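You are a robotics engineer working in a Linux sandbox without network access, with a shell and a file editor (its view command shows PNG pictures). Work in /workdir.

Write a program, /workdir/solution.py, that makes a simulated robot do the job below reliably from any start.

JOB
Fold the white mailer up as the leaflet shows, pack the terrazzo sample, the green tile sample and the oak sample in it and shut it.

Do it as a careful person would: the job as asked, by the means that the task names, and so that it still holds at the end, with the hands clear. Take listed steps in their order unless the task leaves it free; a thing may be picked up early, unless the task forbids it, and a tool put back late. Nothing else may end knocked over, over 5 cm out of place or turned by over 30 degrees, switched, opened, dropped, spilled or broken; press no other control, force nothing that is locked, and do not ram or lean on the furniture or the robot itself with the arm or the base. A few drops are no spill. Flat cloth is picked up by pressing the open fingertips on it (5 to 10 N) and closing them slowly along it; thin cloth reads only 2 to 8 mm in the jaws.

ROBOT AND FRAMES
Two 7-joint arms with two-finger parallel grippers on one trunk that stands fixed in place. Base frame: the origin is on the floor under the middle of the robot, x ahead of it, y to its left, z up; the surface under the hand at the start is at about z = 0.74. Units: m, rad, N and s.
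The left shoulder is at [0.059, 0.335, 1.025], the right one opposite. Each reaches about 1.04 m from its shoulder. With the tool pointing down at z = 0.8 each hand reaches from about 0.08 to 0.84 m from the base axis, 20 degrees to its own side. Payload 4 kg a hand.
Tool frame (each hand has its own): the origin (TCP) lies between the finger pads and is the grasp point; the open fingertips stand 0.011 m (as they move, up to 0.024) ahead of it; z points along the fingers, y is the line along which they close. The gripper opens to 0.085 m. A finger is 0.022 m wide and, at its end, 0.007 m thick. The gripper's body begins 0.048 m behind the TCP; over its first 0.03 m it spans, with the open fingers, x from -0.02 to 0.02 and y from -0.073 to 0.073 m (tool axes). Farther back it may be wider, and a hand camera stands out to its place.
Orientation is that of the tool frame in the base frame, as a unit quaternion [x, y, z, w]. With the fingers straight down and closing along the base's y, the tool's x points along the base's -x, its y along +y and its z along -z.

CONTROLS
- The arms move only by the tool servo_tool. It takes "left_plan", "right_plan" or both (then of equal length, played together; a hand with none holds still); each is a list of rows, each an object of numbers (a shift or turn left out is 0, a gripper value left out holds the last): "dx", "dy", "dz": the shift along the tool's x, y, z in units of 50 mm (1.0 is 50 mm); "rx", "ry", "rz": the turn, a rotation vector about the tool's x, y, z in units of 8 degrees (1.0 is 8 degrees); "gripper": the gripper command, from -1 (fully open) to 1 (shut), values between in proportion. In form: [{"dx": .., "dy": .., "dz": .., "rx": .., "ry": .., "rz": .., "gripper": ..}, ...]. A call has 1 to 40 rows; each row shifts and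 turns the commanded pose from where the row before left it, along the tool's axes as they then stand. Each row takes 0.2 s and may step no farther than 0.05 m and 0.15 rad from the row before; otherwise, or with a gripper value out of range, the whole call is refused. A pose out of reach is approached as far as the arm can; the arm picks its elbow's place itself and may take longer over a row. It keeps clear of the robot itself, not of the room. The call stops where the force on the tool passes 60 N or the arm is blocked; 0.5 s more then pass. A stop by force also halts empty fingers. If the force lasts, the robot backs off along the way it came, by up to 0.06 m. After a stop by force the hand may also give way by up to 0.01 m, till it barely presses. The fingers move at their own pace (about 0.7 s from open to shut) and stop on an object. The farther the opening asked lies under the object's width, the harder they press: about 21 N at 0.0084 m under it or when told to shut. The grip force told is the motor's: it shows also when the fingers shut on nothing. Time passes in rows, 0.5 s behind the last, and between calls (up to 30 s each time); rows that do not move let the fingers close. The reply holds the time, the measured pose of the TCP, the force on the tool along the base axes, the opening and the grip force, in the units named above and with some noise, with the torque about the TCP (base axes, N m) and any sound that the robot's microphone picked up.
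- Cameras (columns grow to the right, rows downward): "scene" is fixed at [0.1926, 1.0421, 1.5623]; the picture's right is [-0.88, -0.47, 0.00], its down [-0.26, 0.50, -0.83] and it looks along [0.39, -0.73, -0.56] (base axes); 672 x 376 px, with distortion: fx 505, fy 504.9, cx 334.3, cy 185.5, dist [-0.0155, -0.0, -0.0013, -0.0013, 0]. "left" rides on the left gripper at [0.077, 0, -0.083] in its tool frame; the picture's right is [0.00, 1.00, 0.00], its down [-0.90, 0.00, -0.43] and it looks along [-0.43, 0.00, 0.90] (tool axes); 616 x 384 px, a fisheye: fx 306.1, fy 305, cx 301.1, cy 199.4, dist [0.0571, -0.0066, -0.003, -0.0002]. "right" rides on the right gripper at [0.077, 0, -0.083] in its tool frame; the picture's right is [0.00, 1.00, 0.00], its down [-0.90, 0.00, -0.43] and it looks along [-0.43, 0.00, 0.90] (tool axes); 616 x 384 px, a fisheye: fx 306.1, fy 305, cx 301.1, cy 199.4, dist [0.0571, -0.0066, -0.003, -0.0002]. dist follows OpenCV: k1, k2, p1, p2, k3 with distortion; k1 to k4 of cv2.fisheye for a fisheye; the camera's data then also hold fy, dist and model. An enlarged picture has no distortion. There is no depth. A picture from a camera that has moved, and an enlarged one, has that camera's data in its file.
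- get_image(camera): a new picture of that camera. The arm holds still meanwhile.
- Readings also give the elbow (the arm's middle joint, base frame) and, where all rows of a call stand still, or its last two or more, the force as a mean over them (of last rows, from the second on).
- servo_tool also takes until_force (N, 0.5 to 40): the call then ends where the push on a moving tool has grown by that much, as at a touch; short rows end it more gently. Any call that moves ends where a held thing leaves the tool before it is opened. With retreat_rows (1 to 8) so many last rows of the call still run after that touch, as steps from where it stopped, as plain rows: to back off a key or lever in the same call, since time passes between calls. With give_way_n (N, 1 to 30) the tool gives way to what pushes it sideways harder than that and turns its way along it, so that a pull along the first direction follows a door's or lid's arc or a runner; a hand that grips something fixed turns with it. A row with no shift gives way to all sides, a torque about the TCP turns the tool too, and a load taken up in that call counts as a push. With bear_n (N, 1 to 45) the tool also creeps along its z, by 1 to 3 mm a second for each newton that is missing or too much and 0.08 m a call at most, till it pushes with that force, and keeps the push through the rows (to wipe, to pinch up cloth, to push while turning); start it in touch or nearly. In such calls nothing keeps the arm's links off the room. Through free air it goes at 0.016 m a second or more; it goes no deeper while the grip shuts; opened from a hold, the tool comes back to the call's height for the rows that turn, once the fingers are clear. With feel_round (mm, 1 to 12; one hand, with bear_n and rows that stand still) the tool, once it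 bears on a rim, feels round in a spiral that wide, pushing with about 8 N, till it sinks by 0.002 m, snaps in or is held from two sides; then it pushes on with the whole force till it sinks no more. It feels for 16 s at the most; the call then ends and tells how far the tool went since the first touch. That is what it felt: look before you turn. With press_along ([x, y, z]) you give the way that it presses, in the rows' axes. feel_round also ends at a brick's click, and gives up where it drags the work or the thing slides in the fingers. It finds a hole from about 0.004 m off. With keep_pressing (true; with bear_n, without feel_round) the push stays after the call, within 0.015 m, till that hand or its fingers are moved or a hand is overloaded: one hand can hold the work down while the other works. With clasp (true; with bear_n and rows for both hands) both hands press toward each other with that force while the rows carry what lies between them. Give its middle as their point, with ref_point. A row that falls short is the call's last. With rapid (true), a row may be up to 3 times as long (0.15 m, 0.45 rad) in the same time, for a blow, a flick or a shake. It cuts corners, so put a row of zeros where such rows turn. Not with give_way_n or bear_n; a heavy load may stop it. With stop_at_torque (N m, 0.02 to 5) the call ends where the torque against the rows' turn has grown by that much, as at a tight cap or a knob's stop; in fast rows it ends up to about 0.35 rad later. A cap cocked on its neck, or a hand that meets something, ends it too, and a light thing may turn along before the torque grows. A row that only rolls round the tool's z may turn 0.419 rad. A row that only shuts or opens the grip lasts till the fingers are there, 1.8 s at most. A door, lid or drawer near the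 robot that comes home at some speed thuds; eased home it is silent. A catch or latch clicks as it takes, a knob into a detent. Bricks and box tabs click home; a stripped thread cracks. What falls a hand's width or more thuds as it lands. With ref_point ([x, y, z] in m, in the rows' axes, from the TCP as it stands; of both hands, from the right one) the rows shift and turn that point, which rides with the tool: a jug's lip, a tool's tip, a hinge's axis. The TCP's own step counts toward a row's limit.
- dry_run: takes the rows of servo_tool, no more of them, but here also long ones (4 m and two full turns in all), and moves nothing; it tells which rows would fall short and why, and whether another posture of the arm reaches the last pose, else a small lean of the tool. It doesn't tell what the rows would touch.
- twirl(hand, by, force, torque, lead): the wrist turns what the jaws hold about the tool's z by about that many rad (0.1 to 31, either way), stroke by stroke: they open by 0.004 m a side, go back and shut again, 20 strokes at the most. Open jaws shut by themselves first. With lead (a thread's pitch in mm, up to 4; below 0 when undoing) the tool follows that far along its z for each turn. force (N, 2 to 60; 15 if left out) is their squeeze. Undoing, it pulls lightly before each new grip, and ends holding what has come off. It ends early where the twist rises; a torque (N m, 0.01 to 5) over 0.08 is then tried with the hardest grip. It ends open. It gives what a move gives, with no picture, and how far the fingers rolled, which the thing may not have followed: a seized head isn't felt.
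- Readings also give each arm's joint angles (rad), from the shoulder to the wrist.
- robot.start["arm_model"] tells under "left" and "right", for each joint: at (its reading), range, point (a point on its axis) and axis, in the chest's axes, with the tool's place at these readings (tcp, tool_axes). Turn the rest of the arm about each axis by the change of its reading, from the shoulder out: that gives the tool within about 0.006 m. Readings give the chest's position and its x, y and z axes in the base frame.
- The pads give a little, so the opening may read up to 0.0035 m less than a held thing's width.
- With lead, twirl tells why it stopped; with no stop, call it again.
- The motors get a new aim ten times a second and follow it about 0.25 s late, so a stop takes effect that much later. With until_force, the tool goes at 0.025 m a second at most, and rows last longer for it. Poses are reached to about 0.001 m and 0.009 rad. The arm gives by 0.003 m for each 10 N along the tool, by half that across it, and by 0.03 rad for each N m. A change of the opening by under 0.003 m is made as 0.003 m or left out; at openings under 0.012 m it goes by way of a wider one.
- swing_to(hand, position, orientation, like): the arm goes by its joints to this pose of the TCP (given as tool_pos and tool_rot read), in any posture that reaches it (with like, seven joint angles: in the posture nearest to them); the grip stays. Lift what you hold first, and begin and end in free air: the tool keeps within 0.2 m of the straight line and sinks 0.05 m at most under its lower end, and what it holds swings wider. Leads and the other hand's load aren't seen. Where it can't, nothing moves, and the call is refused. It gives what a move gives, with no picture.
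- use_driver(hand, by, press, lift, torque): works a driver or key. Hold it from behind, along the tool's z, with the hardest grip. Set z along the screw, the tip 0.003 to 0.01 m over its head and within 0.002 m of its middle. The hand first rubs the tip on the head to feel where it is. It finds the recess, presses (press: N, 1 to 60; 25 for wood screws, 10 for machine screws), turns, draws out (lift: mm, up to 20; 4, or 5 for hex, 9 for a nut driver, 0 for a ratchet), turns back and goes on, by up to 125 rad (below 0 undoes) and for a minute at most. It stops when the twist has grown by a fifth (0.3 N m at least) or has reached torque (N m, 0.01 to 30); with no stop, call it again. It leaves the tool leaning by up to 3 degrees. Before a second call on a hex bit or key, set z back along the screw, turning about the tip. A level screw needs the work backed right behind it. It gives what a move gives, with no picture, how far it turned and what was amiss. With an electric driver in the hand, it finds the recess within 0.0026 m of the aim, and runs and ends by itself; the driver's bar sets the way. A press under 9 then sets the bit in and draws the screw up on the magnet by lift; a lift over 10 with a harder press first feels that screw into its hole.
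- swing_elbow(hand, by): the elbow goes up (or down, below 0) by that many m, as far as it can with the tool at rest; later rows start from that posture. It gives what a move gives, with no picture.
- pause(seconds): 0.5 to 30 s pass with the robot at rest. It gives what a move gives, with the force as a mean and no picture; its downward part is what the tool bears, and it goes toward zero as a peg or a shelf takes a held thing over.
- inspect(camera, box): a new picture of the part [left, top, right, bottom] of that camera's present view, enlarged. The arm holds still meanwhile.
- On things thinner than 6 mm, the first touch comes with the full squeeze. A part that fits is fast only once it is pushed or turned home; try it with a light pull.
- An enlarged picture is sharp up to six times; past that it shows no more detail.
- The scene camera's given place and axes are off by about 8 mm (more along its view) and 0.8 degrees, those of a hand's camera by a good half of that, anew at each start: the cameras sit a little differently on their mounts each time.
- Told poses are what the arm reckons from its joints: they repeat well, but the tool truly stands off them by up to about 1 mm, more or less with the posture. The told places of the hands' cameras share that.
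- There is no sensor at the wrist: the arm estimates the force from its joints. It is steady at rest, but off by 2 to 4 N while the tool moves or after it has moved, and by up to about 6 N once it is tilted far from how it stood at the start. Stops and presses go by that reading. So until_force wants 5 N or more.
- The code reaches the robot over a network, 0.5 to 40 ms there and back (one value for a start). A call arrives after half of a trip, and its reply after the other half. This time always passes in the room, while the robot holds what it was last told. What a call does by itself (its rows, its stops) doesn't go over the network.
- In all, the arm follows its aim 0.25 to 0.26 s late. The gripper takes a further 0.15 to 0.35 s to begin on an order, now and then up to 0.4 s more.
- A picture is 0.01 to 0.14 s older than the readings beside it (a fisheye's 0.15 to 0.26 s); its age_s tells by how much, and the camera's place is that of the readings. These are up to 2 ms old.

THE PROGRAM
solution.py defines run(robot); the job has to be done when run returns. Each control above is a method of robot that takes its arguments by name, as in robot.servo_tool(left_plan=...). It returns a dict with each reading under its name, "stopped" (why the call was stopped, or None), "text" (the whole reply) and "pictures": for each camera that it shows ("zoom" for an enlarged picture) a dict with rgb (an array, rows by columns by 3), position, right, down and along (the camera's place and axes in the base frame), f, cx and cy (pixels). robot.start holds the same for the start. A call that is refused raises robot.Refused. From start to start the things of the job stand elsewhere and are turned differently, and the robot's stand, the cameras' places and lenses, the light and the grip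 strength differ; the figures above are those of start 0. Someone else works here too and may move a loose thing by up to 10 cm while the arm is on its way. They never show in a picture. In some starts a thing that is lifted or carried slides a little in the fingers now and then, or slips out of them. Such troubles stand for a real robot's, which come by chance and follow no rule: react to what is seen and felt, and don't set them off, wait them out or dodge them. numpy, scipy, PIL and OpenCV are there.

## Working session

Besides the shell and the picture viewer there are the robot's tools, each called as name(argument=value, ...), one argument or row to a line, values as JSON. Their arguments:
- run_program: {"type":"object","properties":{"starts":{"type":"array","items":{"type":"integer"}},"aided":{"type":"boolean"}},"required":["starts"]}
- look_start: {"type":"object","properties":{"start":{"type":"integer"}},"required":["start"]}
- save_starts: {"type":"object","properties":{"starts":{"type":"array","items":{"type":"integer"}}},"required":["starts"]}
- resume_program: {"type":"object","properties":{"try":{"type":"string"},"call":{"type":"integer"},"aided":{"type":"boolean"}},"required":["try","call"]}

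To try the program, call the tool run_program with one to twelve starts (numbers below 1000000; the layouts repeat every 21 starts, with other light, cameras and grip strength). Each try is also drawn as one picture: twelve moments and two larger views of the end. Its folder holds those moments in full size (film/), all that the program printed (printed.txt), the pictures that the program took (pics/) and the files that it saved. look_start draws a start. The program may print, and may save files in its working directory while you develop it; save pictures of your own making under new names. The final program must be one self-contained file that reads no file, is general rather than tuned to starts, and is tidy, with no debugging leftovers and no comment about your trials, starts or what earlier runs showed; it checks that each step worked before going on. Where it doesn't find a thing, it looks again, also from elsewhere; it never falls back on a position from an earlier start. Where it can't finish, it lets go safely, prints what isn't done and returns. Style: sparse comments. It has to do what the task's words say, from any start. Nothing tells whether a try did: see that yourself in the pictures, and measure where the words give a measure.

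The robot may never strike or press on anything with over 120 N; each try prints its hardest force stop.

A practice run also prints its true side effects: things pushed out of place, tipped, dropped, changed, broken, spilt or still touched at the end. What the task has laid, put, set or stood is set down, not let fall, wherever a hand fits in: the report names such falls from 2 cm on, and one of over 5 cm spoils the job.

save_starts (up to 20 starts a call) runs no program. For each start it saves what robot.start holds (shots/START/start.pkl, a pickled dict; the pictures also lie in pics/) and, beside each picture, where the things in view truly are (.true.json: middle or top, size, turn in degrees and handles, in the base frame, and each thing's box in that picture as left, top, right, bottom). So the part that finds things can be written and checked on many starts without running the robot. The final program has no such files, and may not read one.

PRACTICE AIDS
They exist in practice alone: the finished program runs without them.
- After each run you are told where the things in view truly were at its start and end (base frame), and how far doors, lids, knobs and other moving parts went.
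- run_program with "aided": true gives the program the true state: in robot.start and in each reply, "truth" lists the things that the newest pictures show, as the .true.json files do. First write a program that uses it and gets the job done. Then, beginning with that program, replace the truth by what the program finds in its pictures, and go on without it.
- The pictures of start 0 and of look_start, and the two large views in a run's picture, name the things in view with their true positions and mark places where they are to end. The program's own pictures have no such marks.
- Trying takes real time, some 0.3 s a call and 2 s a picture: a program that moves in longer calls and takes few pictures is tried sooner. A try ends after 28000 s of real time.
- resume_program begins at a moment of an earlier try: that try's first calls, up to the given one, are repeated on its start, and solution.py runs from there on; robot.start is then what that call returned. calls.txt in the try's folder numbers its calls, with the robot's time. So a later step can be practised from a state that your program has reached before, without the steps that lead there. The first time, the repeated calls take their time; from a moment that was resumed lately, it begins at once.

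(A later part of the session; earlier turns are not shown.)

resume_program(
  try="runs/026_start8",
  call=250,
  aided=true,
)

```text
start 8: the program crashed; ended at 448 s after 74 calls; force stops 0; side effects: none; picture: runs/028_start8/film.png
truly, at the start (base frame, m): white mailer middle [0.545, 0.001, 0.741], turned -82.0 degrees; terrazzo sample middle [0.824, -0.17, 0.748], turned 51.0 degrees; white mailer inside top [0.549, 0.001, 0.743], turned -82.0 degrees; green tile sample middle [0.622, -0.301, 0.748], turned 170.0 degrees; oak sample middle [0.793, 0.312, 0.748], turned 171.0 degrees; white mailer right inner wall middle [0.575, -0.2, 0.741], turned to -0.0 degrees (shut 90.0, open 0.0); white mailer right wall top middle [0.569, -0.163, 0.741], turned to -0.0 degrees (shut 90.0, open 0.0); white mailer right front ear middle [0.478, -0.123, 0.741], turned to -0.0 degrees (shut 90.0, open 0.0); white mailer right outer wall middle [0.564, -0.126, 0.741], turned to -0.0 degrees (shut 90.0, open 0.0); white mailer left front ear middle [0.445, 0.1, 0.741], turned to -0.0 degrees (shut 90.0, open 0.0); white mailer left inner wall middle [0.516, 0.201, 0.741], turned to -0.0 degrees (shut 90.0, open 0.0); white mailer left wall top middle [0.521, 0.165, 0.741], turned to -0.0 degrees (shut 90.0, open 0.0); white mailer left outer wall middle [0.526, 0.127, 0.741], turned to -0.0 degrees (shut 90.0, open 0.0); white mailer right back ear middle [0.645, -0.098, 0.741], turned to 0.0 degrees (shut 90.0, open 0.0); white mailer front wall middle [0.46, -0.012, 0.741], turned to -0.0 degrees (shut 90.0, open 0.0); white mailer left back ear middle [0.612, 0.124, 0.741], turned to 0.0 degrees (shut 90.0, open 0.0)
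truly, at the end (base frame, m): white mailer middle [0.509, -0.005, 0.741], turned -86.0 degrees; terrazzo sample middle [0.828, -0.171, 0.748], turned 51.0 degrees; white mailer inside top [0.513, -0.005, 0.743], turned -86.0 degrees; green tile sample middle [0.622, -0.301, 0.748], turned 170.0 degrees; oak sample middle [0.793, 0.312, 0.748], turned 171.0 degrees; white mailer left lid wing middle [0.574, 0.106, 0.856], turned to 0.0 degrees (shut 90.0, open 0.0); white mailer left inner wall middle [0.497, 0.195, 0.752], turned to 19.9 degrees (shut 90.0, open 0.0); white mailer left front ear middle [0.476, 0.083, 0.774], turned to 88.0 degrees (shut 90.0, open 0.0); white mailer left wall top middle [0.499, 0.16, 0.742], turned to -1.0 degrees (shut 90.0, open 0.0); white mailer left back ear middle [0.533, 0.088, 0.775], turned to 86.4 degrees (shut 90.0, open 0.0); white mailer left outer wall middle [0.501, 0.122, 0.742], turned to 0.1 degrees (shut 90.0, open 0.0); white mailer tuck flap middle [0.611, 0.001, 0.932], turned to -0.6 degrees (shut 90.0, open 0.0); white mailer right lid wing middle [0.587, -0.108, 0.857], turned to 1.4 degrees (shut 90.0, open 0.0); white mailer lid middle [0.581, -0.001, 0.857], turned to -20.3 degrees (shut 90.0, open 0.0); white mailer front wall middle [0.459, -0.008, 0.776], turned to 91.0 degrees (shut 90.0, open 0.0); white mailer back wall middle [0.562, -0.002, 0.776], turned to 88.7 degrees (shut 90.0, open 0.0)
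truly, parts that move: white mailer right inner wall turns from 90 (shut) to 0 (open) degrees: -0 at the start, -0 to 97 on the way, 96.7 at the end; white mailer right wall top turns from 90 (shut) to 0 (open) degrees: -0 at the start, -0 to 82.6 on the way, 82.6 at the end; white mailer right front ear turns from 90 (shut) to 0 (open) degrees: -0 at the start, -0 to 90 on the way, 90 at the end; white mailer right outer wall turns from 90 (shut) to 0 (open) degrees: -0 at the start, -0 to 90.4 on the way, 89.6 at the end; white mailer left front ear turns from 90 (shut) to 0 (open) degrees: -0 at the start, -0 to 89.2 on the way, 88 at the end; white mailer left inner wall turns from 90 (shut) to 0 (open) degrees: -0 at the start, -0 to 43.4 on the way, 19.9 at the end; white mailer left wall top turns from 90 (shut) to 0 (open) degrees: -0 at the start, -1 to 10.8 on the way, -1 at the end; white mailer left outer wall turns from 90 (shut) to 0 (open) degrees: -0 at the start, -0 to 0.1 on the way, 0.1 at the end
Traceback (most recent call last):
  File "solution.py", line 633, in run
    J.pack(n,i); J.look(); print({k:(v['centre'],v['yaw'],v['tilt']) for k,v in J.eyes.samples.items()})
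    ~~~~~~^^^^^
  File "solution.py", line 561, in pack
    self.go(side, wide_of.shifted(0, here[1] + 11, 0), wide_of.shifted(0, -15, 0), over, pace=25, carrying=True)
    ~~~~~~~^^^^^^^^^^^^^^^^^^^^^^^^^^^^^^^^^^^^^^^^^^^^^^^^^^^^^^^^^^^^^^^^^^^^^^^^^^^^^^^^^^^^^^^^^^^^^^^^^^^^^
  File "solution.py", line 320, in go
    raise Trouble(f'the {HAND[side]} hand was stopped')
<run_path>.Trouble: the right hand was stopped
```

```bash
cd /workdir; dev/l 's/ \[0.50.*//; s/beL=.. //; s/feL=.. //; s/beR=.. //; s/feR=.. //; s/outerR=90 //; s/innerR=9. //; s/ j67 [^]]*]//g'
```

```text
#253 look T: back=86 front=89 wingR=1 topR=82
#257 357s preload | r [27.3 -7.8  2.9] o0 F[ 4.2 -3.3 25.9] | l [-204.3  -24.2    2.4] o62 F[-6.7 -0.9  0.9]
#260  T: back=88 front=88 lid=4 topR=82
#261 361s 26 | r [27.3 -7.8  2.9] o0 F[ 4.2 -3.2 26. ] | l [-176.7  -24.2   62.3] o62 F[-6.  -3.   8.1]
#264  T: back=88 front=88 innerL=43 topL=11 topR=82
#265 366s side | r [27.3 -7.7  2.9] o0 F[ 4.  -3.2 25.9] | l [-49.6 -24.2 132.4] o60 F[-3.5 -4.3  2.7]
#268  T: back=88 front=88 lid=4 topR=82
#275 look T: back=88 front=89 innerL=20 topL=-1 wingR=1 topR=82
#281 395s rolled | r [ 89.9 -14.4  72.1] o0 F[ 2.1 -0.9 13.2] | l [-89.3  -2.5  33.2] o14 F[ 0.8 -2.2  1.4]
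#284  T: back=88 front=88 topL=-1 wingR=1 topR=83
#286 399s F30 | r [ 89.9 -14.4  72.1] o0 F[ 1.9 -0.4 12.7] | l [-88.8  -1.2  31.1] o3 F[-1.  -0.1 27.8]
#289  T: back=88 front=91 topL=-1 wingR=1 topR=83
#290 400s F40 | r [ 89.9 -14.4  72.1] o0 F[ 1.9 -0.2 12.7] | l [-88.7  -1.2  27.8] o3 F[ 0.4  1.3 30.7]
#293  T: back=88 front=91 topL=-1 wingR=1 topR=83
#294 400s F48 | r [ 89.9 -14.3  72.1] o0 F[ 1.6 -0.3 12.7] | l [-88.9  -1.3  23.6] o3 F[ 0.3 -0.1 31.2]
#297  T: back=89 front=91 topL=-1 wingR=1 topR=83
click False
#304 look T: back=88 front=91 lid=3 wingR=1 topR=83 tuck=-1
#307 419s bent | r [ 88.3 -14.3  72.1] o0 F[ 1.7 -0.5 13.1] | l [-51.4 150.1 161.7] o3 F[-2.4 -4.4  7.3]
#310  T: back=84 front=91 lid=-38 wingR=1 topR=83 tuck=-2
#318 look T: back=89 front=91 innerL=20 topL=-1 wingR=1 topR=83
   !! call 320 servo_tool None ['right hand out of reach, approached as far as the arm can: row 16 (row 16: joint 4 at its end (1 is at the shoulder); short by 0.011 m and 0.07 rad)']
   !! call 321 servo_tool stopped in row 12 (right hand): the held thing left the tool; the commanded pose is now the measured one []
grip 51.5 3.6
   !! call 324 servo_tool None ['right hand out of reach, approached as far as the arm can: row 3 (row 3: joint 4 at its end (1 is at the shoulder); short by 0.007 m and 0.07 rad)']
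```

```bash
cd /workdir; ls; wc -l src/* dev/*.py; cat dev/b dev/l dev/p
```

```text
__pycache__
dev
pics
runs
shots
solution.py
src
start0
tmp
  168 src/a_core.py
  101 src/b_rig.py
   29 src/d_moves.py
  265 src/e_steps.py
   71 dev/chk.py
   14 dev/common.py
   42 dev/dev.py
   22 dev/e1.py
   18 dev/e2.py
   22 dev/e3.py
   32 dev/e4.py
   22 dev/e5.py
   12 dev/e6.py
   95 dev/lib0.py
   12 dev/mont.py
   17 dev/t1.py
   32 dev/t2.py
   21 dev/t3.py
   38 dev/t4.py
   22 dev/t5.py
   12 dev/tools.py
   58 dev/x1.py
   26 dev/x2.py
   20 dev/x3.py
   36 dev/x4.py
   19 dev/x5.py
   50 dev/x6.py
   29 dev/x7.py
   18 dev/x8.py
   15 dev/x9.py
 1338 total
#!/bin/bash
# b [exp.py] [CALL0] : build solution.py (with dev harness + experiment if given)
cd /workdir
python3 - "$@" <<'P'
import sys,glob
s='\n'.join(open(f).read() for f in sorted(glob.glob('src/*.py')))
if len(sys.argv)>1:
    s+='\nCALL0=%s\n'%(sys.argv[2] if len(sys.argv)>2 else 0)+open('dev/dev.py').read()+open('dev/common.py').read()+open('dev/'+sys.argv[1]).read()
open('solution.py','w').write(s); compile(s,'solution.py','exec')
P
#!/bin/bash
cd /workdir; cat $(ls -d runs/* | tail -1)/log.txt | sed "${1:-s/ ? .*//}; s/ ? .*//" | cut -c1-200
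#!/bin/bash
# p cols width idx... : montage of the last run's pictures by index (0-based among the program's own; negative from the end)
cd /workdir; R=${RUN:-$(ls -d runs/* | tail -1)}
python3 - $R "$@" <<'P'
import sys,glob; sys.path.insert(0,'dev')
from mont import mont
fs=[f for f in sorted(glob.glob(sys.argv[1]+'/pics/*.png')) if '/000_' not in f]
w=int(sys.argv[3]); mont([fs[int(i)] for i in sys.argv[4:]],'tmp/a.png',int(sys.argv[2]),w,int(w*384/640))
P
```

```bash
cd /workdir; cat src/a_core.py src/b_rig.py src/d_moves.py
```

```text
"""Folds a roll-end mailer, packs three samples in it and shuts it.

Lengths are in mm, angles in degrees. The mailer's frame has its origin on the table under the middle of the
base, X along the base and Y toward the lid. side = +1 is the right hand and the mailer's +X end.
"""
import re
from contextlib import contextmanager

import cv2
import numpy as np
from scipy import ndimage
from scipy.spatial.transform import Rotation

EX, EY, EZ = np.eye(3)
HAND = {1: 'right', -1: 'left'}


class Trouble(Exception):
    pass


def vec(*v):
    return np.array(v, float)


def unit(v):
    return np.asarray(v, float) / np.linalg.norm(v)


def sin(a):
    return np.sin(np.radians(a))


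def cos(a):
    return np.cos(np.radians(a))


def wrap(a, period=360):
    return (a + period / 2) % period - period / 2


def turn(axis, angle):
    return Rotation.from_rotvec(unit(axis) * np.radians(angle)).as_matrix()


def axes(z, x):
    z = unit(z)
    x = unit(np.asarray(x, float) - z * np.dot(x, z))
    return np.column_stack([x, np.cross(z, x), z])


def reach(opening):
    """How far the fingertips stand ahead of the TCP."""
    return 24 + 57.2 * (np.sqrt(1 - ((opening / 2 - 5.5) / 57.2) ** 2) - 0.9954)


class Pose:
    """A pose of the TCP with the opening of the fingers."""

    def __init__(self, p, R, opening):
        self.p, self.R, self.opening = np.asarray(p, float), R, opening

    def shifted(self, *d):
        return Pose(self.p + vec(*d), self.R, self.opening)

    def backed(self, distance):
        return self.shifted(*(-distance * self.R[:, 2]))

    def opened(self, opening):
        return Pose(self.p, self.R, opening)

    def mirrored(self, side):
        if side > 0:
            return self
        return Pose(self.p * (-1, 1, 1), np.diag([-1, 1, 1]) @ self.R @ np.diag([1, -1, 1]), self.opening)

    def tip(self):
        return self.p + self.R[:, 2] * reach(self.opening)


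def tip_at(point, R, opening=0, finger=0):
    """The pose that puts the middle of the fingertips (or the inner edge of finger +-1) at a point."""
    return Pose(np.asarray(point, float) - R @ vec(0, finger * opening / 2, reach(opening)), R, opening)


class Place:
    """A frame that lies on the table."""

    def __init__(self, x, y, yaw, z):
        self.x, self.y, self.yaw, self.z = x, y, yaw, z
        self.o, self.R = vec(x, y, z), turn(EZ, yaw)

    def world(self, points):
        return np.asarray(points, float) @ self.R.T + self.o

    def local(self, points):
        return (np.asarray(points, float) - self.o) @ self.R

    def __call__(self, pose):
        return Pose(self.world(pose.p), self.R @ pose.R, pose.opening)


# ---------------------------------------------------------------- the blank

CARD = 3.0
WALL_Y, SIDE_X, WALL_H = 51.6, 93.3, 68.7


def both_sides(half):
    return half + [(-x, y) for x, y in half[::-1]]


def make_panels():
    """name: (parent, a point of the crease, the way from the crease into the panel, outline), all laid flat."""
    ear = [(90, 53.7), (133.5, 54), (137.5, 58), (137.5, 102), (112, 116.5), (90, 118)]
    wing = [(82, 123), (91, 124), (100, 127), (112, 134), (123, 143), (133, 154), (141.5, 165), (141.5, 192.5),
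            (82, 213)]
    tuck = [(77.5, 220.1), (77.5, 260.5), (75.8, 269), (71, 276), (64, 280.8), (55.5, 282.5)]
    panels = {
        'base': (None, None, None, both_sides([(93.3, -51.6), (93.3, 51.6)])),
        'front': ('base', (0, -51.6), (0, -1), both_sides([(90, -120.3), (90, -51.6)])),
        'back': ('base', (0, 51.6), (0, 1), both_sides([(90, 51.6), (90, 120.3)])),
        'lid': ('back', (0, 120.3), (0, 1), both_sides([(82, 120.3), (82, 220.1)])),
        'tuck': ('lid', (0, 220.1), (0, 1), both_sides(tuck)),
    }
    for s in (1, -1):
        for name, parent, x, outline in (
                ('front ear', 'front', 90, [(x, -y) for x, y in ear]),
                ('back ear', 'back', 90, ear),
                ('wing', 'lid', 82, wing),
                ('outer', 'base', 93.3, [(93.3, -52), (162.3, -52), (162.3, 52), (93.3, 52)]),
                ('top', ('outer', s), 162.3, [(162.3, -48.3), (169.1, -48), (169.1, 48), (162.3, 48.3)]),
                ('inner', ('top', s), 169.1, [(169.1, -48), (236.5, -45), (236.5, 45), (169.1, 48)])):
            panels[name, s] = (parent, (s * x, 0), (s, 0), [(s * u, v) for u, v in outline])
    return panels


PANELS = make_panels()


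def fold(angles):
    """The rotation and shift that take each flat panel to its folded place."""
    frames = {'base': (np.eye(3), np.zeros(3))}
    for name, (parent, crease, way, _) in PANELS.items():
        if parent:
            R, t = frames[parent]
            angle = angles.get(name, 0)
            if angle:
                Q, c = turn((way[1], -way[0], 0), angle), vec(*crease, CARD / 2)
                R, t = R @ Q, t + R @ (c - Q @ c)
            frames[name] = R, t
    return frames


def on_panel(name, angles, x, y, z=0.0):
    """Where a point of the flat blank goes; z = 0 is the outer face."""
    R, t = fold(angles)[name]
    return R @ vec(x, y, z) + t


def riding(pose, name, angles):
    """Where a pose that is fixed to a panel of the flat blank goes."""
    R, t = fold(angles)[name]
    return Pose(R @ pose.p + t, R @ pose.R, pose.opening)


def sweep(start, end, step):
    return np.linspace(start, end, max(2, int(np.ceil(abs(end - start) / step)) + 1))

# ---------------------------------------------------------------- the robot


def split(R, side):
    """Lean (a rotation vector) and camera bearing of a tool, the bearing within the wrist's range."""
    axis = np.cross(-EZ, R[:, 2])
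    lean = axis * np.arctan2(np.linalg.norm(axis), -R[2, 2]) / max(np.linalg.norm(axis), 1e-9)
    x = Rotation.from_rotvec(-lean).apply(R[:, 0])
    return np.r_[lean, np.radians((np.degrees(np.arctan2(side * x[1], -x[0])) + 50) % 360 - 50)]


def join(parts, side):
    return Rotation.from_rotvec(parts[:3]).as_matrix() @ axes(-EZ, (-np.cos(parts[3]), side * np.sin(parts[3]), 0))


class Rig:
    """Keeps the commanded poses, since the robot's rows are steps from them."""

    def __init__(self, robot):
        self.robot, self.state = robot, robot.start
        self.aim = {side: self.pose(side) for side in HAND}
        self.clicks = 0

    def call(self, name, **arguments):
        reply = getattr(self.robot, name)(**arguments)
        self.clicks += len(re.findall(r'heard:.*click', reply['text']))
        if 'left_tool_pos' in reply:
            self.state = reply
        return reply

    def read(self, side, name):
        return np.array(self.state[f'{HAND[side]}_{name}'], float)

    def pose(self, side):
        return Pose(1000 * self.read(side, 'tool_pos'), Rotation.from_quat(self.read(side, 'tool_rot')).as_matrix(),
                    1000 * float(self.read(side, 'opening')))

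    def force(self, side):
        return self.read(side, 'wrist_force')

    def settle(self, side):
        """Takes the measured pose as the commanded one. Only for a hand that touches nothing."""
        self.aim[side] = self.pose(side).opened(self.aim[side].opening)

    def steps(self, side, path, pace):
        poses, last = [], self.aim[side]
        for goal in path:
            a, b = split(last.R, side), split(goal.R, side)
            swing = np.degrees(np.linalg.norm(b[:3] - a[:3]))
            size = max(np.linalg.norm(goal.p - last.p) / pace, swing / 7)
            n = max(1, int(np.ceil(max(size, np.degrees(abs(b[3] - a[3])) / 8))))
            while True:
                part = [Pose(last.p + (goal.p - last.p) * t, join(a + (b - a) * t, side), goal.opening)
                        for t in np.arange(1, n + 1) / n]
                turns = [Rotation.from_matrix(u.R.T @ v.R).magnitude() for u, v in zip([last] + part, part)]
                if max(turns) < 0.147:
                    break
                n += 1
            poses += part
            last = goal
        return poses

    def rows(self, side, poses):
        rows = []
        for goal in poses:
            last, self.aim[side] = self.aim[side], goal
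            step = np.r_[last.R.T @ (goal.p - last.p) / 50,
                         Rotation.from_matrix(last.R.T @ goal.R).as_rotvec(degrees=True) / 8,
                         np.clip(1 - goal.opening / 42.5, -1, 1)]
            rows.append(dict(zip(('dx', 'dy', 'dz', 'rx', 'ry', 'rz', 'gripper'), map(float, step))))
        return rows

    def move(self, paths, pace=35, carrying=False, **options):
        """Takes each hand through its poses at pace mm a row. False if it was stopped on the way."""
        poses = {side: self.steps(side, path, pace) for side, path in paths.items()}
        while any(poses.values()):
            n = max(map(len, poses.values()))
            poses = {side: path + [(path or [self.aim[side]])[-1]] * (n - len(path)) for side, path in poses.items()}
            plans = {HAND[side] + '_plan': self.rows(side, path[:40]) for side, path in poses.items()}
            reply = self.call('servo_tool', **plans, **options)
            if not reply['stopped'] and 'out of reach' not in reply['text']:
                poses = {side: path[40:] for side, path in poses.items()}
                continue
            for side in paths:
                self.settle(side)
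            # Card that slides off half open fingers also counts as a lost load.
            if carrying or 'left the tool' not in str(reply['stopped']):
                return False
            row = min(int(re.findall(r'row (\d+)', reply['stopped'] + ' row 40')[0]), 40, n)
            poses = {side: self.steps(side, path[row - 1:], 45) for side, path in poses.items()}
        return True

    def go(self, side, *path, **options):
        return self.move({side: path}, **options)

    def pause(self, seconds):
        self.call('pause', seconds=seconds)

    def picture(self, camera):
        return self.call('get_image', camera=camera)['pictures'][camera]

# ---------------------------------------------------------------- moves on the mailer

UPRIGHT = axes(-EZ, -EY)
HOME = tip_at((200, -40, 210), UPRIGHT, 85)
GIVE, SPLAY = 0.58, 0.14  # mm per N of push: the arm gives along it, and would slide away from its shoulder


def lowest(pose):
    return min((pose.p + pose.R @ vec(x, y, reach(pose.opening)))[2]
               for x in (-11, 11) for y in (-pose.opening / 2 - 5, pose.opening / 2 + 5))


def resting(x, y, R, opening, height=CARD):
    """The pose in which the fingertips just touch a level face."""
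    pose = tip_at((x, y, height), R, opening)
    return pose.shifted(0, 0, height - lowest(pose))


def pressing(pose, side, force):
    """The aim (base frame) that makes a resting hand push straight down."""
    outward = unit((pose.p - vec(59, -side * 335, 0)) * (1, 1, 0))
    return pose.shifted(*(-force * (GIVE * EZ + SPLAY * outward)))


def hooked(edge, outward, R, opening, finger, depth):
    """The pose in which a finger's inner face lies behind a panel's edge and overlaps it by depth."""
    steep = finger * R[:, 1] @ outward > 0
    return tip_at(edge + depth * (R[:, 2] if steep else -outward), R, opening, finger)
```

```bash
cd /workdir; cat src/e_steps.py; cat dev/common.py dev/dev.py dev/x9.py
```

```text
ON_FLAP = resting(200, 0, axes((-.2, 0, -1), -EY), 0)
ON_WALL = resting(87.5, -15, axes((-.3, 0, -1), -EY), 0, 72.3)


class Job:
    def __init__(self, robot):
        self.rig = Rig(robot)
        self.eyes = Eyes(self.rig)
        self.M, self.angles = None, {}

    def look(self):
        self.M, self.angles = self.eyes.mailer()

    def go(self, side, *poses, **options):
        """Poses are given for the right hand, in the mailer's frame."""
        if not self.rig.go(side, *[self.M(pose.mirrored(side)) for pose in poses], **options):
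            raise Trouble(f'the {HAND[side]} hand was stopped')

    def both(self, *poses, **options):
        if not self.rig.move({side: [self.M(pose.mirrored(side)) for pose in poses] for side in HAND}, **options):
            raise Trouble('the hands were stopped')

    def press(self, side, pose, force, above=130):
        self.go(side, pose.shifted(0, 0, above), pose.shifted(0, 0, min(above, 5)))
        self.rig.go(side, pressing(self.M(pose.mirrored(side)), side, force), pace=5)

    def release(self, side, pose, above=130):
        self.go(side, pose.shifted(0, 0, 4), pace=6)
        self.go(side, pose.shifted(0, 0, above), HOME)

    @contextmanager
    def holding(self, side, pose, force, above=130):
        self.press(side, pose, force, above)
        yield
        self.release(side, pose, above)

    def raise_front(self):
        R = axes((-.3, sin(25), -cos(25)), -EX)

        def at(a, out=0):
            outward = vec(0, -cos(a), sin(a))
            return hooked(on_panel('front', {'front': a}, 55, -120.3) + out * outward, outward, R, 40, -1, 12)

        with self.holding(-1, resting(20, 30, axes((-.2, 0, -1), EY), 0), 30):
            self.go(1, at(0, 8).shifted(0, 0, 100), at(0, 8))
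            self.go(1, *[at(a, -4) for a in sweep(0, 30, 10)], pace=5)
            self.go(1, *[at(a) for a in sweep(40, 152, 7)], pace=8)
            self.note('front')  #dev
            self.rig.pause(8)
            self.go(1, *[at(a) for a in sweep(145, 75, 10)], at(72).shifted(0, 0, 70), HOME, pace=20)

    @staticmethod
    def behind_wing(a, out=0):
        R, outward = axes((-.25, -.15, -1), EX), vec(0, cos(a), sin(a))
        edge = on_panel('back', {'back': a}, np.interp(a, [105, 135], [103, 94]), 210) + out * outward
        return hooked(edge, outward, R, 85, np.sign(R[1, 1]), np.interp(a, [40, 105, 145], [25, 16, 56]))

    def raise_back(self):
        n = unit((20.5, 59.5, 0))
        R = axes(-EZ * cos(6) - n * sin(6), np.cross(n, EZ))

        def at(a, out):
            edge = on_panel('back', {'back': a}, *(vec(105, 205.1, 0) + out * n)[:2])
            return tip_at(edge, R, 85, np.sign(R[:, 1] @ n))

        on_base = resting(20, -23, axes((0, .2, -1), -EY), 0)
        self.press(-1, on_base, 35)
        self.go(1, at(0, 7).shifted(-60, -60, 70), at(0, 7).shifted(0, 0, 25), at(0, 7).shifted(0, 0, 6))
        self.go(1, at(0, 7), at(0, -3), pace=3)
        self.go(1, *[at(a, np.interp(a, [36, 65], [-3, -2])) for a in sweep(3, 108, 3)], pace=10)
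        self.note('108')  #dev
        self.rig.pause(3)
        self.go(1, *[at(a, -2) for a in sweep(100, 40, 10)], at(36, 25))
        # The holding hand stays just over the card, or the lid's weight would tip the blank over.
        self.go(-1, on_base.shifted(0, 0, 3), pace=5)
        self.press(-1, ON_FLAP, 40, 3)
        at = self.behind_wing
        self.go(1, at(35, 14))
        self.go(1, *[at(a) for a in sweep(35, 150, 5)], pace=15)
        self.note('back')  #dev
        self.rig.pause(8)
        self.go(1, *[at(a) for a in sweep(145, 65, 8)], at(62).shifted(0, -100, 0), HOME, pace=25)
        self.release(-1, ON_FLAP)

    def fold_ears(self, side):
        R = axes((-sin(62), 0, -cos(62)), EZ)

        def at(end, a):
            off = np.interp(a, [0, 45, 90], [13, 9, 6])
            return tip_at((90 + 28 * cos(a) + off * sin(a), end * (54 - 28 * sin(a) + off * cos(a)), 17), R)

        def between(x, opening):
            return tip_at((x, 0, 17), R, opening)

        with self.holding(-side, ON_FLAP, 40):
            for end in (-1, 1):
                self.go(side, at(end, 0).shifted(50, end * 22, 40 * (end < 0)), at(end, 0).shifted(0, end * 22, 0))
                self.go(side, *[at(end, a) for a in sweep(0, 105, 15)], pace=8)
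                self.go(side, tip_at((150, end * 25, 17), R))
            self.go(side, between(150, 50), between(150, 50), between(97, 50), pace=10)
            self.go(side, between(97, 30))
            self.go(side, between(42, 30), pace=8)
            self.note('ears')  #dev
            self.rig.pause(8)
            self.go(side, between(110, 30), pace=10)
            self.go(side, between(160, 30).shifted(0, 0, 30), HOME)

    def raise_side(self, side):
        def at(a, r):
            lean = np.interp(a, [10, 45, 90], [4, 22, 38])
            R = axes((-sin(lean), 0, -cos(lean)), -EY)
            return tip_at((SIDE_X + r * cos(a), -25, r * sin(a) - .7), R, 60, np.sign(R[0, 1]))

        with self.holding(-side, resting(25, -8, axes((-.05, .05, -1), -EY), 0), 25):
            self.go(side, at(0, 152).shifted(0, 0, 60), at(0, 152).shifted(0, 0, 6))
            self.go(side, at(0, 152), at(0, 137), pace=3)
            self.note('preload')  #dev
            # The flap curls at its top crease first, so the arc shrinks.
            self.go(side, *[at(a, 143 * cos(a) - 6) for a in [1, 2, 3.5, 5.5, *sweep(8, 26, 2)]], pace=10)
            self.note('26')  #dev
            self.go(side, *[at(a, np.interp(a, [26, 50], [122, 116])) for a in sweep(29, 100, 3)], pace=10)
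            self.note('side')  #dev
            self.rig.pause(3)
            self.go(side, *[at(a, 116) for a in sweep(95, 45, 10)], at(38, 165), at(38, 165).shifted(20, 0, 60), HOME)

    def straighten_walls(self):
        before = tip_at((30, -90, 50), axes((0, .3, -1), -EY))
        self.go(1, before.shifted(0, 0, 60), before)
        self.go(1, before.shifted(0, 28, 0), pace=5)
        self.go(1, before, before.shifted(0, 0, 100))
        at = self.behind_wing
        self.go(1, at(60, 30).shifted(-100, 0, 60), at(60, 30), at(60))
        self.go(1, *[at(a) for a in sweep(65, 98, 5)], pace=15)
        self.go(1, *[at(a) for a in sweep(95, 75, 5)], at(72, 40), HOME, pace=20)

    def roll_side(self, side):
        def at(x, z):
            return tip_at((x, -3, z), UPRIGHT, 85, -np.sign(UPRIGHT[0, 1]))

        def astride(z, opening):
            return tip_at((90, -3, z), UPRIGHT, opening)

        self.go(side, at(235, 190), at(235, 80))
        self.go(side, *[at(106 + 120 * cos(a), 112 * sin(a)) for a in sweep(40, 90, 10)], pace=15)
        self.go(side, *[at(90 - 52 * sin(a) + np.interp(a, [0, 60, 90], [13, 7, 3]), 72 + 50 * cos(a))
                        for a in sweep(15, 90, 15)], pace=10)
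        self.go(side, at(42, 55), at(47, 35), *[astride(34, w) for w in (85, 72, 60, 50, 40, 32, 25, 20, 15)], pace=6)
        self.note('rolled')  #dev
        self.go(side, *[astride(34, 0)] * 6)
        clicks = self.rig.clicks
        for force in (30, 40, 48):
            self.rig.go(side, pressing(self.M(astride(34, 0).mirrored(side)), side, force), pace=3)
            self.note('F%d' % force)  #dev
            if self.rig.clicks > clicks:
                break
        self.rig.pause(3)
        self.rig.go(side, self.rig.pose(side).opened(0), pace=4)
        self.go(side, *[Pose(self.M.local(self.rig.pose(side).p) * (side, 1, 1), UPRIGHT, 40)] * 4)
        self.go(side, astride(150, 40), HOME)
        return self.rig.clicks > clicks

    def on_tuck(self, lid, tuck, opening):
        """The pose that has the tuck flap between the fingers, from its side."""
        pose = tip_at((52, 250, CARD / 2), axes((-cos(20), -sin(20), 0), EY), opening)
        return riding(pose, 'tuck', {**self.angles, 'lid': lid, 'tuck': tuck})

    def bend_by_tuck(self, side, lid, tuck, dwell):
        """Takes the tuck flap by its side, turns it and the lid to these angles and lets them spring back."""
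        start = vec(self.angles.get('lid', 0), self.angles.get('tuck', 0))
        end = vec(lid, tuck)
        rest = np.where(abs(end - start) > 12, .62 * (end - 12 * np.sign(end)), start)
        self.go(side, self.on_tuck(*start, 60).backed(70), self.on_tuck(*start, 60))
        self.go(side, *[self.on_tuck(*start, 0)] * 5)
        self.go(side, *[self.on_tuck(*(start + (end - start) * t), 0) for t in np.linspace(0, 1, 20)], pace=10)
        self.note('bent')  #dev
        self.rig.pause(dwell)
        self.go(side, *[self.on_tuck(*(end + (rest - end) * t), 0) for t in np.linspace(0, 1, 10)], pace=10)
        self.go(side, *[self.on_tuck(*rest, 36)] * 4, self.on_tuck(*rest, 36).backed(70), HOME)

    def crease_wings(self):
        def at(a, opening):
            pose = tip_at((124, 176, CARD / 2), axes((-1, -.8, 0), EY), opening)
            return riding(pose, ('wing', 1), {**self.angles, ('wing', 1): a})

        self.both(at(0, 50).backed(60), at(0, 50))
        self.both(*[at(0, 0)] * 5)
        self.both(*[at(a, 0) for a in sweep(0, 88, 6)], pace=10)
        self.note('wings')  #dev
        self.rig.pause(5)
        self.both(*[at(a, 0) for a in sweep(88, 48, 8)], pace=10)
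        self.both(*[at(48, 30)] * 4, at(48, 30).backed(60), HOME)

    def lower_lid(self):
        R, back, lid = axes((-.36, 0, -1), EX), self.angles['back'], self.angles['lid']

        def at(wing, t):
            angles = {'back': back + (90 - back) * t, 'lid': lid + (52 - lid) * t, ('wing', 1): wing}
            return tip_at(on_panel(('wing', 1), angles, 117, 186) + 11 * R[:, 0], R)

        self.both(at(40, 0).shifted(25, 0, 40), at(40, 0).shifted(12, 0, 0))
        self.both(*[at(a, 0) for a in sweep(40, 102, 8)], pace=5)
        self.note('wings in')  #dev
        self.both(*[at(102, t) for t in np.linspace(0, 1, 16)], pace=8)
        self.note('lowered')  #dev
        self.rig.pause(5)
        self.both(at(102, 1).shifted(20, 0, 4), pace=5)
        self.both(at(102, 1).shifted(60, 0, 60), HOME)

    def shut(self):
        def at(lid, tuck):
            angles = {'back': 90, 'lid': lid, 'tuck': tuck}
            p, q = on_panel('lid', angles, 0, 184), on_panel('tuck', angles, 0, 256)
            return tip_at((p + q) / 2, axes(np.cross(p - q, EX), EX), np.linalg.norm(p - q))

        lid, tuck = self.angles['back'] + self.angles['lid'] - 90, self.angles['tuck']
        self.go(1, at(lid, tuck).backed(70), at(lid, tuck).backed(10))
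        self.go(1, *[at(lid + (43 - lid) * t, tuck + (122 - tuck) * t) for t in np.linspace(0, 1, 14)], pace=4)
        self.note('squeezed')  #dev
        self.go(1, *[at(a, np.interp(a, [52, 66], [122, 112])) for a in sweep(43, 66, 3)], pace=4)
        self.note('entered')  #dev
        self.go(1, *[at(66, 112).opened(70)] * 3, at(66, 112).opened(70).backed(70))
        self.note('let go')  #dev
        R = axes(-EZ, EX)

        def on_lid(a):
            return tip_at(on_panel('lid', {'back': 90, 'lid': a}, 0, 200) + (0, -6, 0), R)

        self.go(1, on_lid(45).shifted(0, 0, 40), on_lid(45).shifted(0, 0, 40))
        self.go(1, *[on_lid(a) for a in sweep(45, 94, 5)], pace=5)
        self.note('pressed')  #dev
        self.rig.pause(10)
        self.go(1, on_lid(90).shifted(0, 0, 40), pace=5)
        self.go(1, HOME)

    def pack(self, name, level):
        place, width = self.eyes.sample(name)
        side = 1 if place.y < self.M.y else -1
        floor = CARD + 16 * level
        tilt = 15 if level == 0 else 0
        off = 28 if level == 0 else 0
        # The sample may be turned end for end.
        place = Place(place.x, place.y, self.M.yaw + wrap(place.yaw - self.M.yaw, 180), place.z)
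        grip = tip_at((off, 0, 5 + 11 * sin(tilt) / 2), axes((-sin(tilt), 0, -cos(tilt)), -EX), width)
        wide = Pose(grip.p, grip.R, width + 24)

        def at_table(*poses, **options):
            return self.rig.go(side, *[place(pose.mirrored(side)) for pose in poses], **options)

        self.rig.go(side, self.rig.aim[side].shifted(0, 0, 60))
        at_table(wide.shifted(0, 0, 260), wide)
        at_table(*[grip.opened(width - 9)] * 5)
        print('grip', self.rig.pose(side).opening, self.rig.read(side, 'grip_force'))  #dev
        at_table(grip.opened(width - 9).shifted(0, 0, 130), pace=20, carrying=True)
        down = tip_at((off, -3, max(31, floor + 5)), axes(-EZ, -EX), width).opened(width - 9)
        over = down.shifted(0, -8, 125 - down.tip()[2])
        here = self.M.local(self.rig.aim[side].p) * (side, 1, 1)
        wide_of = over.shifted(max(here[0], 290) - off, 0, 0)
        self.go(side, wide_of.shifted(0, here[1] + 11, 0), wide_of.shifted(0, -15, 0), over, pace=25, carrying=True)
        self.go(side, down.shifted(0, 0, 25), down, pace=8, carrying=True)
        self.note('down')  #dev
        self.go(side, *[down.opened(width + 7)] * 4)
        self.go(side, down.opened(width + 7).shifted(0, 0, 25), over.opened(width + 7), pace=10)
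        self.go(side, HOME)
SAMP={'terrazzo':52,'green':50,'oak':52}
class Eyes:
    def __init__(s,rig): s.rig=rig; s.ang={}; s.samples={}
    def keep(s):
        for k,v in TRUTH.items():
            if k.split()[0] in SAMP: s.samples[k.split()[0]]=v
    def mailer(s):
        tr(s.rig,'look',('scene','left','right')); s.keep(); M,a=true_state(); s.ang.update(a); return M,dict(s.ang)
    def sample(s,name):
        v=s.samples[name]; return Place(v['centre'][0]*1000,v['centre'][1]*1000,v['yaw'],740),SAMP[name]
def note(self,tag):
    st(self.rig,self.M,tag); tr(self.rig,'',NOTECAMS); self.eyes.ang.update({TN[k]:v['now'] for k,v in TRUTH.items() if k in TN})
NOTECAMS=('scene','left','right')
Job.note=note

# ================= dev harness
import builtins
_log=open('log.txt','w')
def print(*a):
    _log.write(' '.join(map(str,a))+'\n'); _log.flush()
np.set_printoptions(precision=1,suppress=True,linewidth=200)
TRUTH={}; NCALL=[0]
_call=Rig.call
def call(self,name,**a):
    r=_call(self,name,**a); NCALL[0]+=1
    for k in (r.get('truth') or []): TRUTH[k['name'].replace('white mailer ','')]=k
    bad=[l for l in r['text'].split('\n') if 'out of reach' in l or 'sound' in l or 'hear' in l or 'click' in l]
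    if r['stopped'] or bad: print('   !! call',NCALL[0]+CALL0,name,r['stopped'],bad)
    return r
Rig.call=call
TN={'front wall':'front','back wall':'back','lid':'lid','tuck flap':'tuck'}
for s,h in HAND.items():
    for a,b in (('front ear','front ear'),('back ear','back ear'),('lid wing','wing'),('outer wall','outer'),('wall top','top'),('inner wall','inner')): TN[h+' '+a]=(b,s)
PIV={'back wall':(0,51.6),'front wall':(0,-51.6),'left outer wall':(-93.3,0),'right outer wall':(93.3,0)}
def nm(n): return n if isinstance(n,str) else {'front ear':'fe','back ear':'be'}.get(n[0],n[0])+'RL'[n[1]<0]
def true_state():
    T=TRUTH; m=T['white mailer']; P=[(0,0)]; Q=[m['centre'][:2]]
    for k,v in PIV.items():
        if k in T: P.append(v); Q.append(T[k]['pivot'][:2])
    P=np.array(P,float); Q=np.array(Q)*1000; p=P-P.mean(0); q=Q-Q.mean(0); a=m['yaw']
    if len(P)>2: a+=np.clip(wrap(np.degrees(np.arctan2((p[:,0]*q[:,1]-p[:,1]*q[:,0]).sum(),(p*q).sum()))-a),-.45,.45)
    t=Q.mean(0)-turn(EZ,a)[:2,:2]@P.mean(0)
    return Place(t[0],t[1],a,740),{TN[k]:v['now'] for k,v in T.items() if k in TN}
def tr(rig,tag='',cams=('scene',)):
    TRUTH.clear()
    for c in cams: rig.picture(c)
    m=TRUTH.get('white mailer',{})
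    if m and m['tilt']<3:
        M=true_state()[0]
        for w,sg in (('front',-1),('back',1)):
            P=[M.local(1000*vec(*TRUTH[h+' %s ear'%w]['pivot'])) for h in HAND.values() if h+' %s ear'%w in TRUTH]
            if w+' wall' not in TRUTH and P:
                p=np.mean(P,0); TRUTH[w+' wall']={'now':np.degrees(np.arctan2(p[2]-1.5,sg*p[1]-51.6)),'pivot':M.world((0,sg*51.6,0))/1000}
    print('#%d'%(NCALL[0]+CALL0),tag,'T:',' '.join('%s=%.0f'%(nm(TN[k]),v['now']) for k,v in sorted(TRUTH.items()) if k in TN and abs(v['now'])>=1),m.get('centre'),m.get('yaw'),m.get('tilt'),'?',' '.join(nm(v) for k,v in TN.items() if k not in TRUTH))
def st(rig,M,tag='',sides=(1,-1)):
    print('#%d %.0fs'%(NCALL[0]+CALL0,rig.state['time_s']),tag,*['| %s %s o%.0f F%s j67 %s'%(HAND[s][0],M.local(rig.pose(s).tip()),rig.pose(s).opening,M.R.T@rig.force(s),np.degrees(rig.read(s,'joint angles')[5:]).round().astype(int)) for s in sides])
def run(robot):
    J=Job(robot); J.look(); rig=J.rig
    J.raise_side(-1); J.look()
    with J.holding(1,ON_WALL,15):
        print('click',J.roll_side(-1)); J.look()
        J.bend_by_tuck(-1,-45,0,4)
    J.look()
    for i,n in enumerate(SAMP):
        J.pack(n,i); J.look(); print({k:(v['centre'],v['yaw'],v['tilt']) for k,v in J.eyes.samples.items()})
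    with J.holding(-1,ON_WALL,15):
        J.bend_by_tuck(1,-22,108,8)
    J.look()
    J.crease_wings(); J.look()
    J.lower_lid(); J.look()
    J.shut(); J.look(); rig.pause(20); J.look()
```

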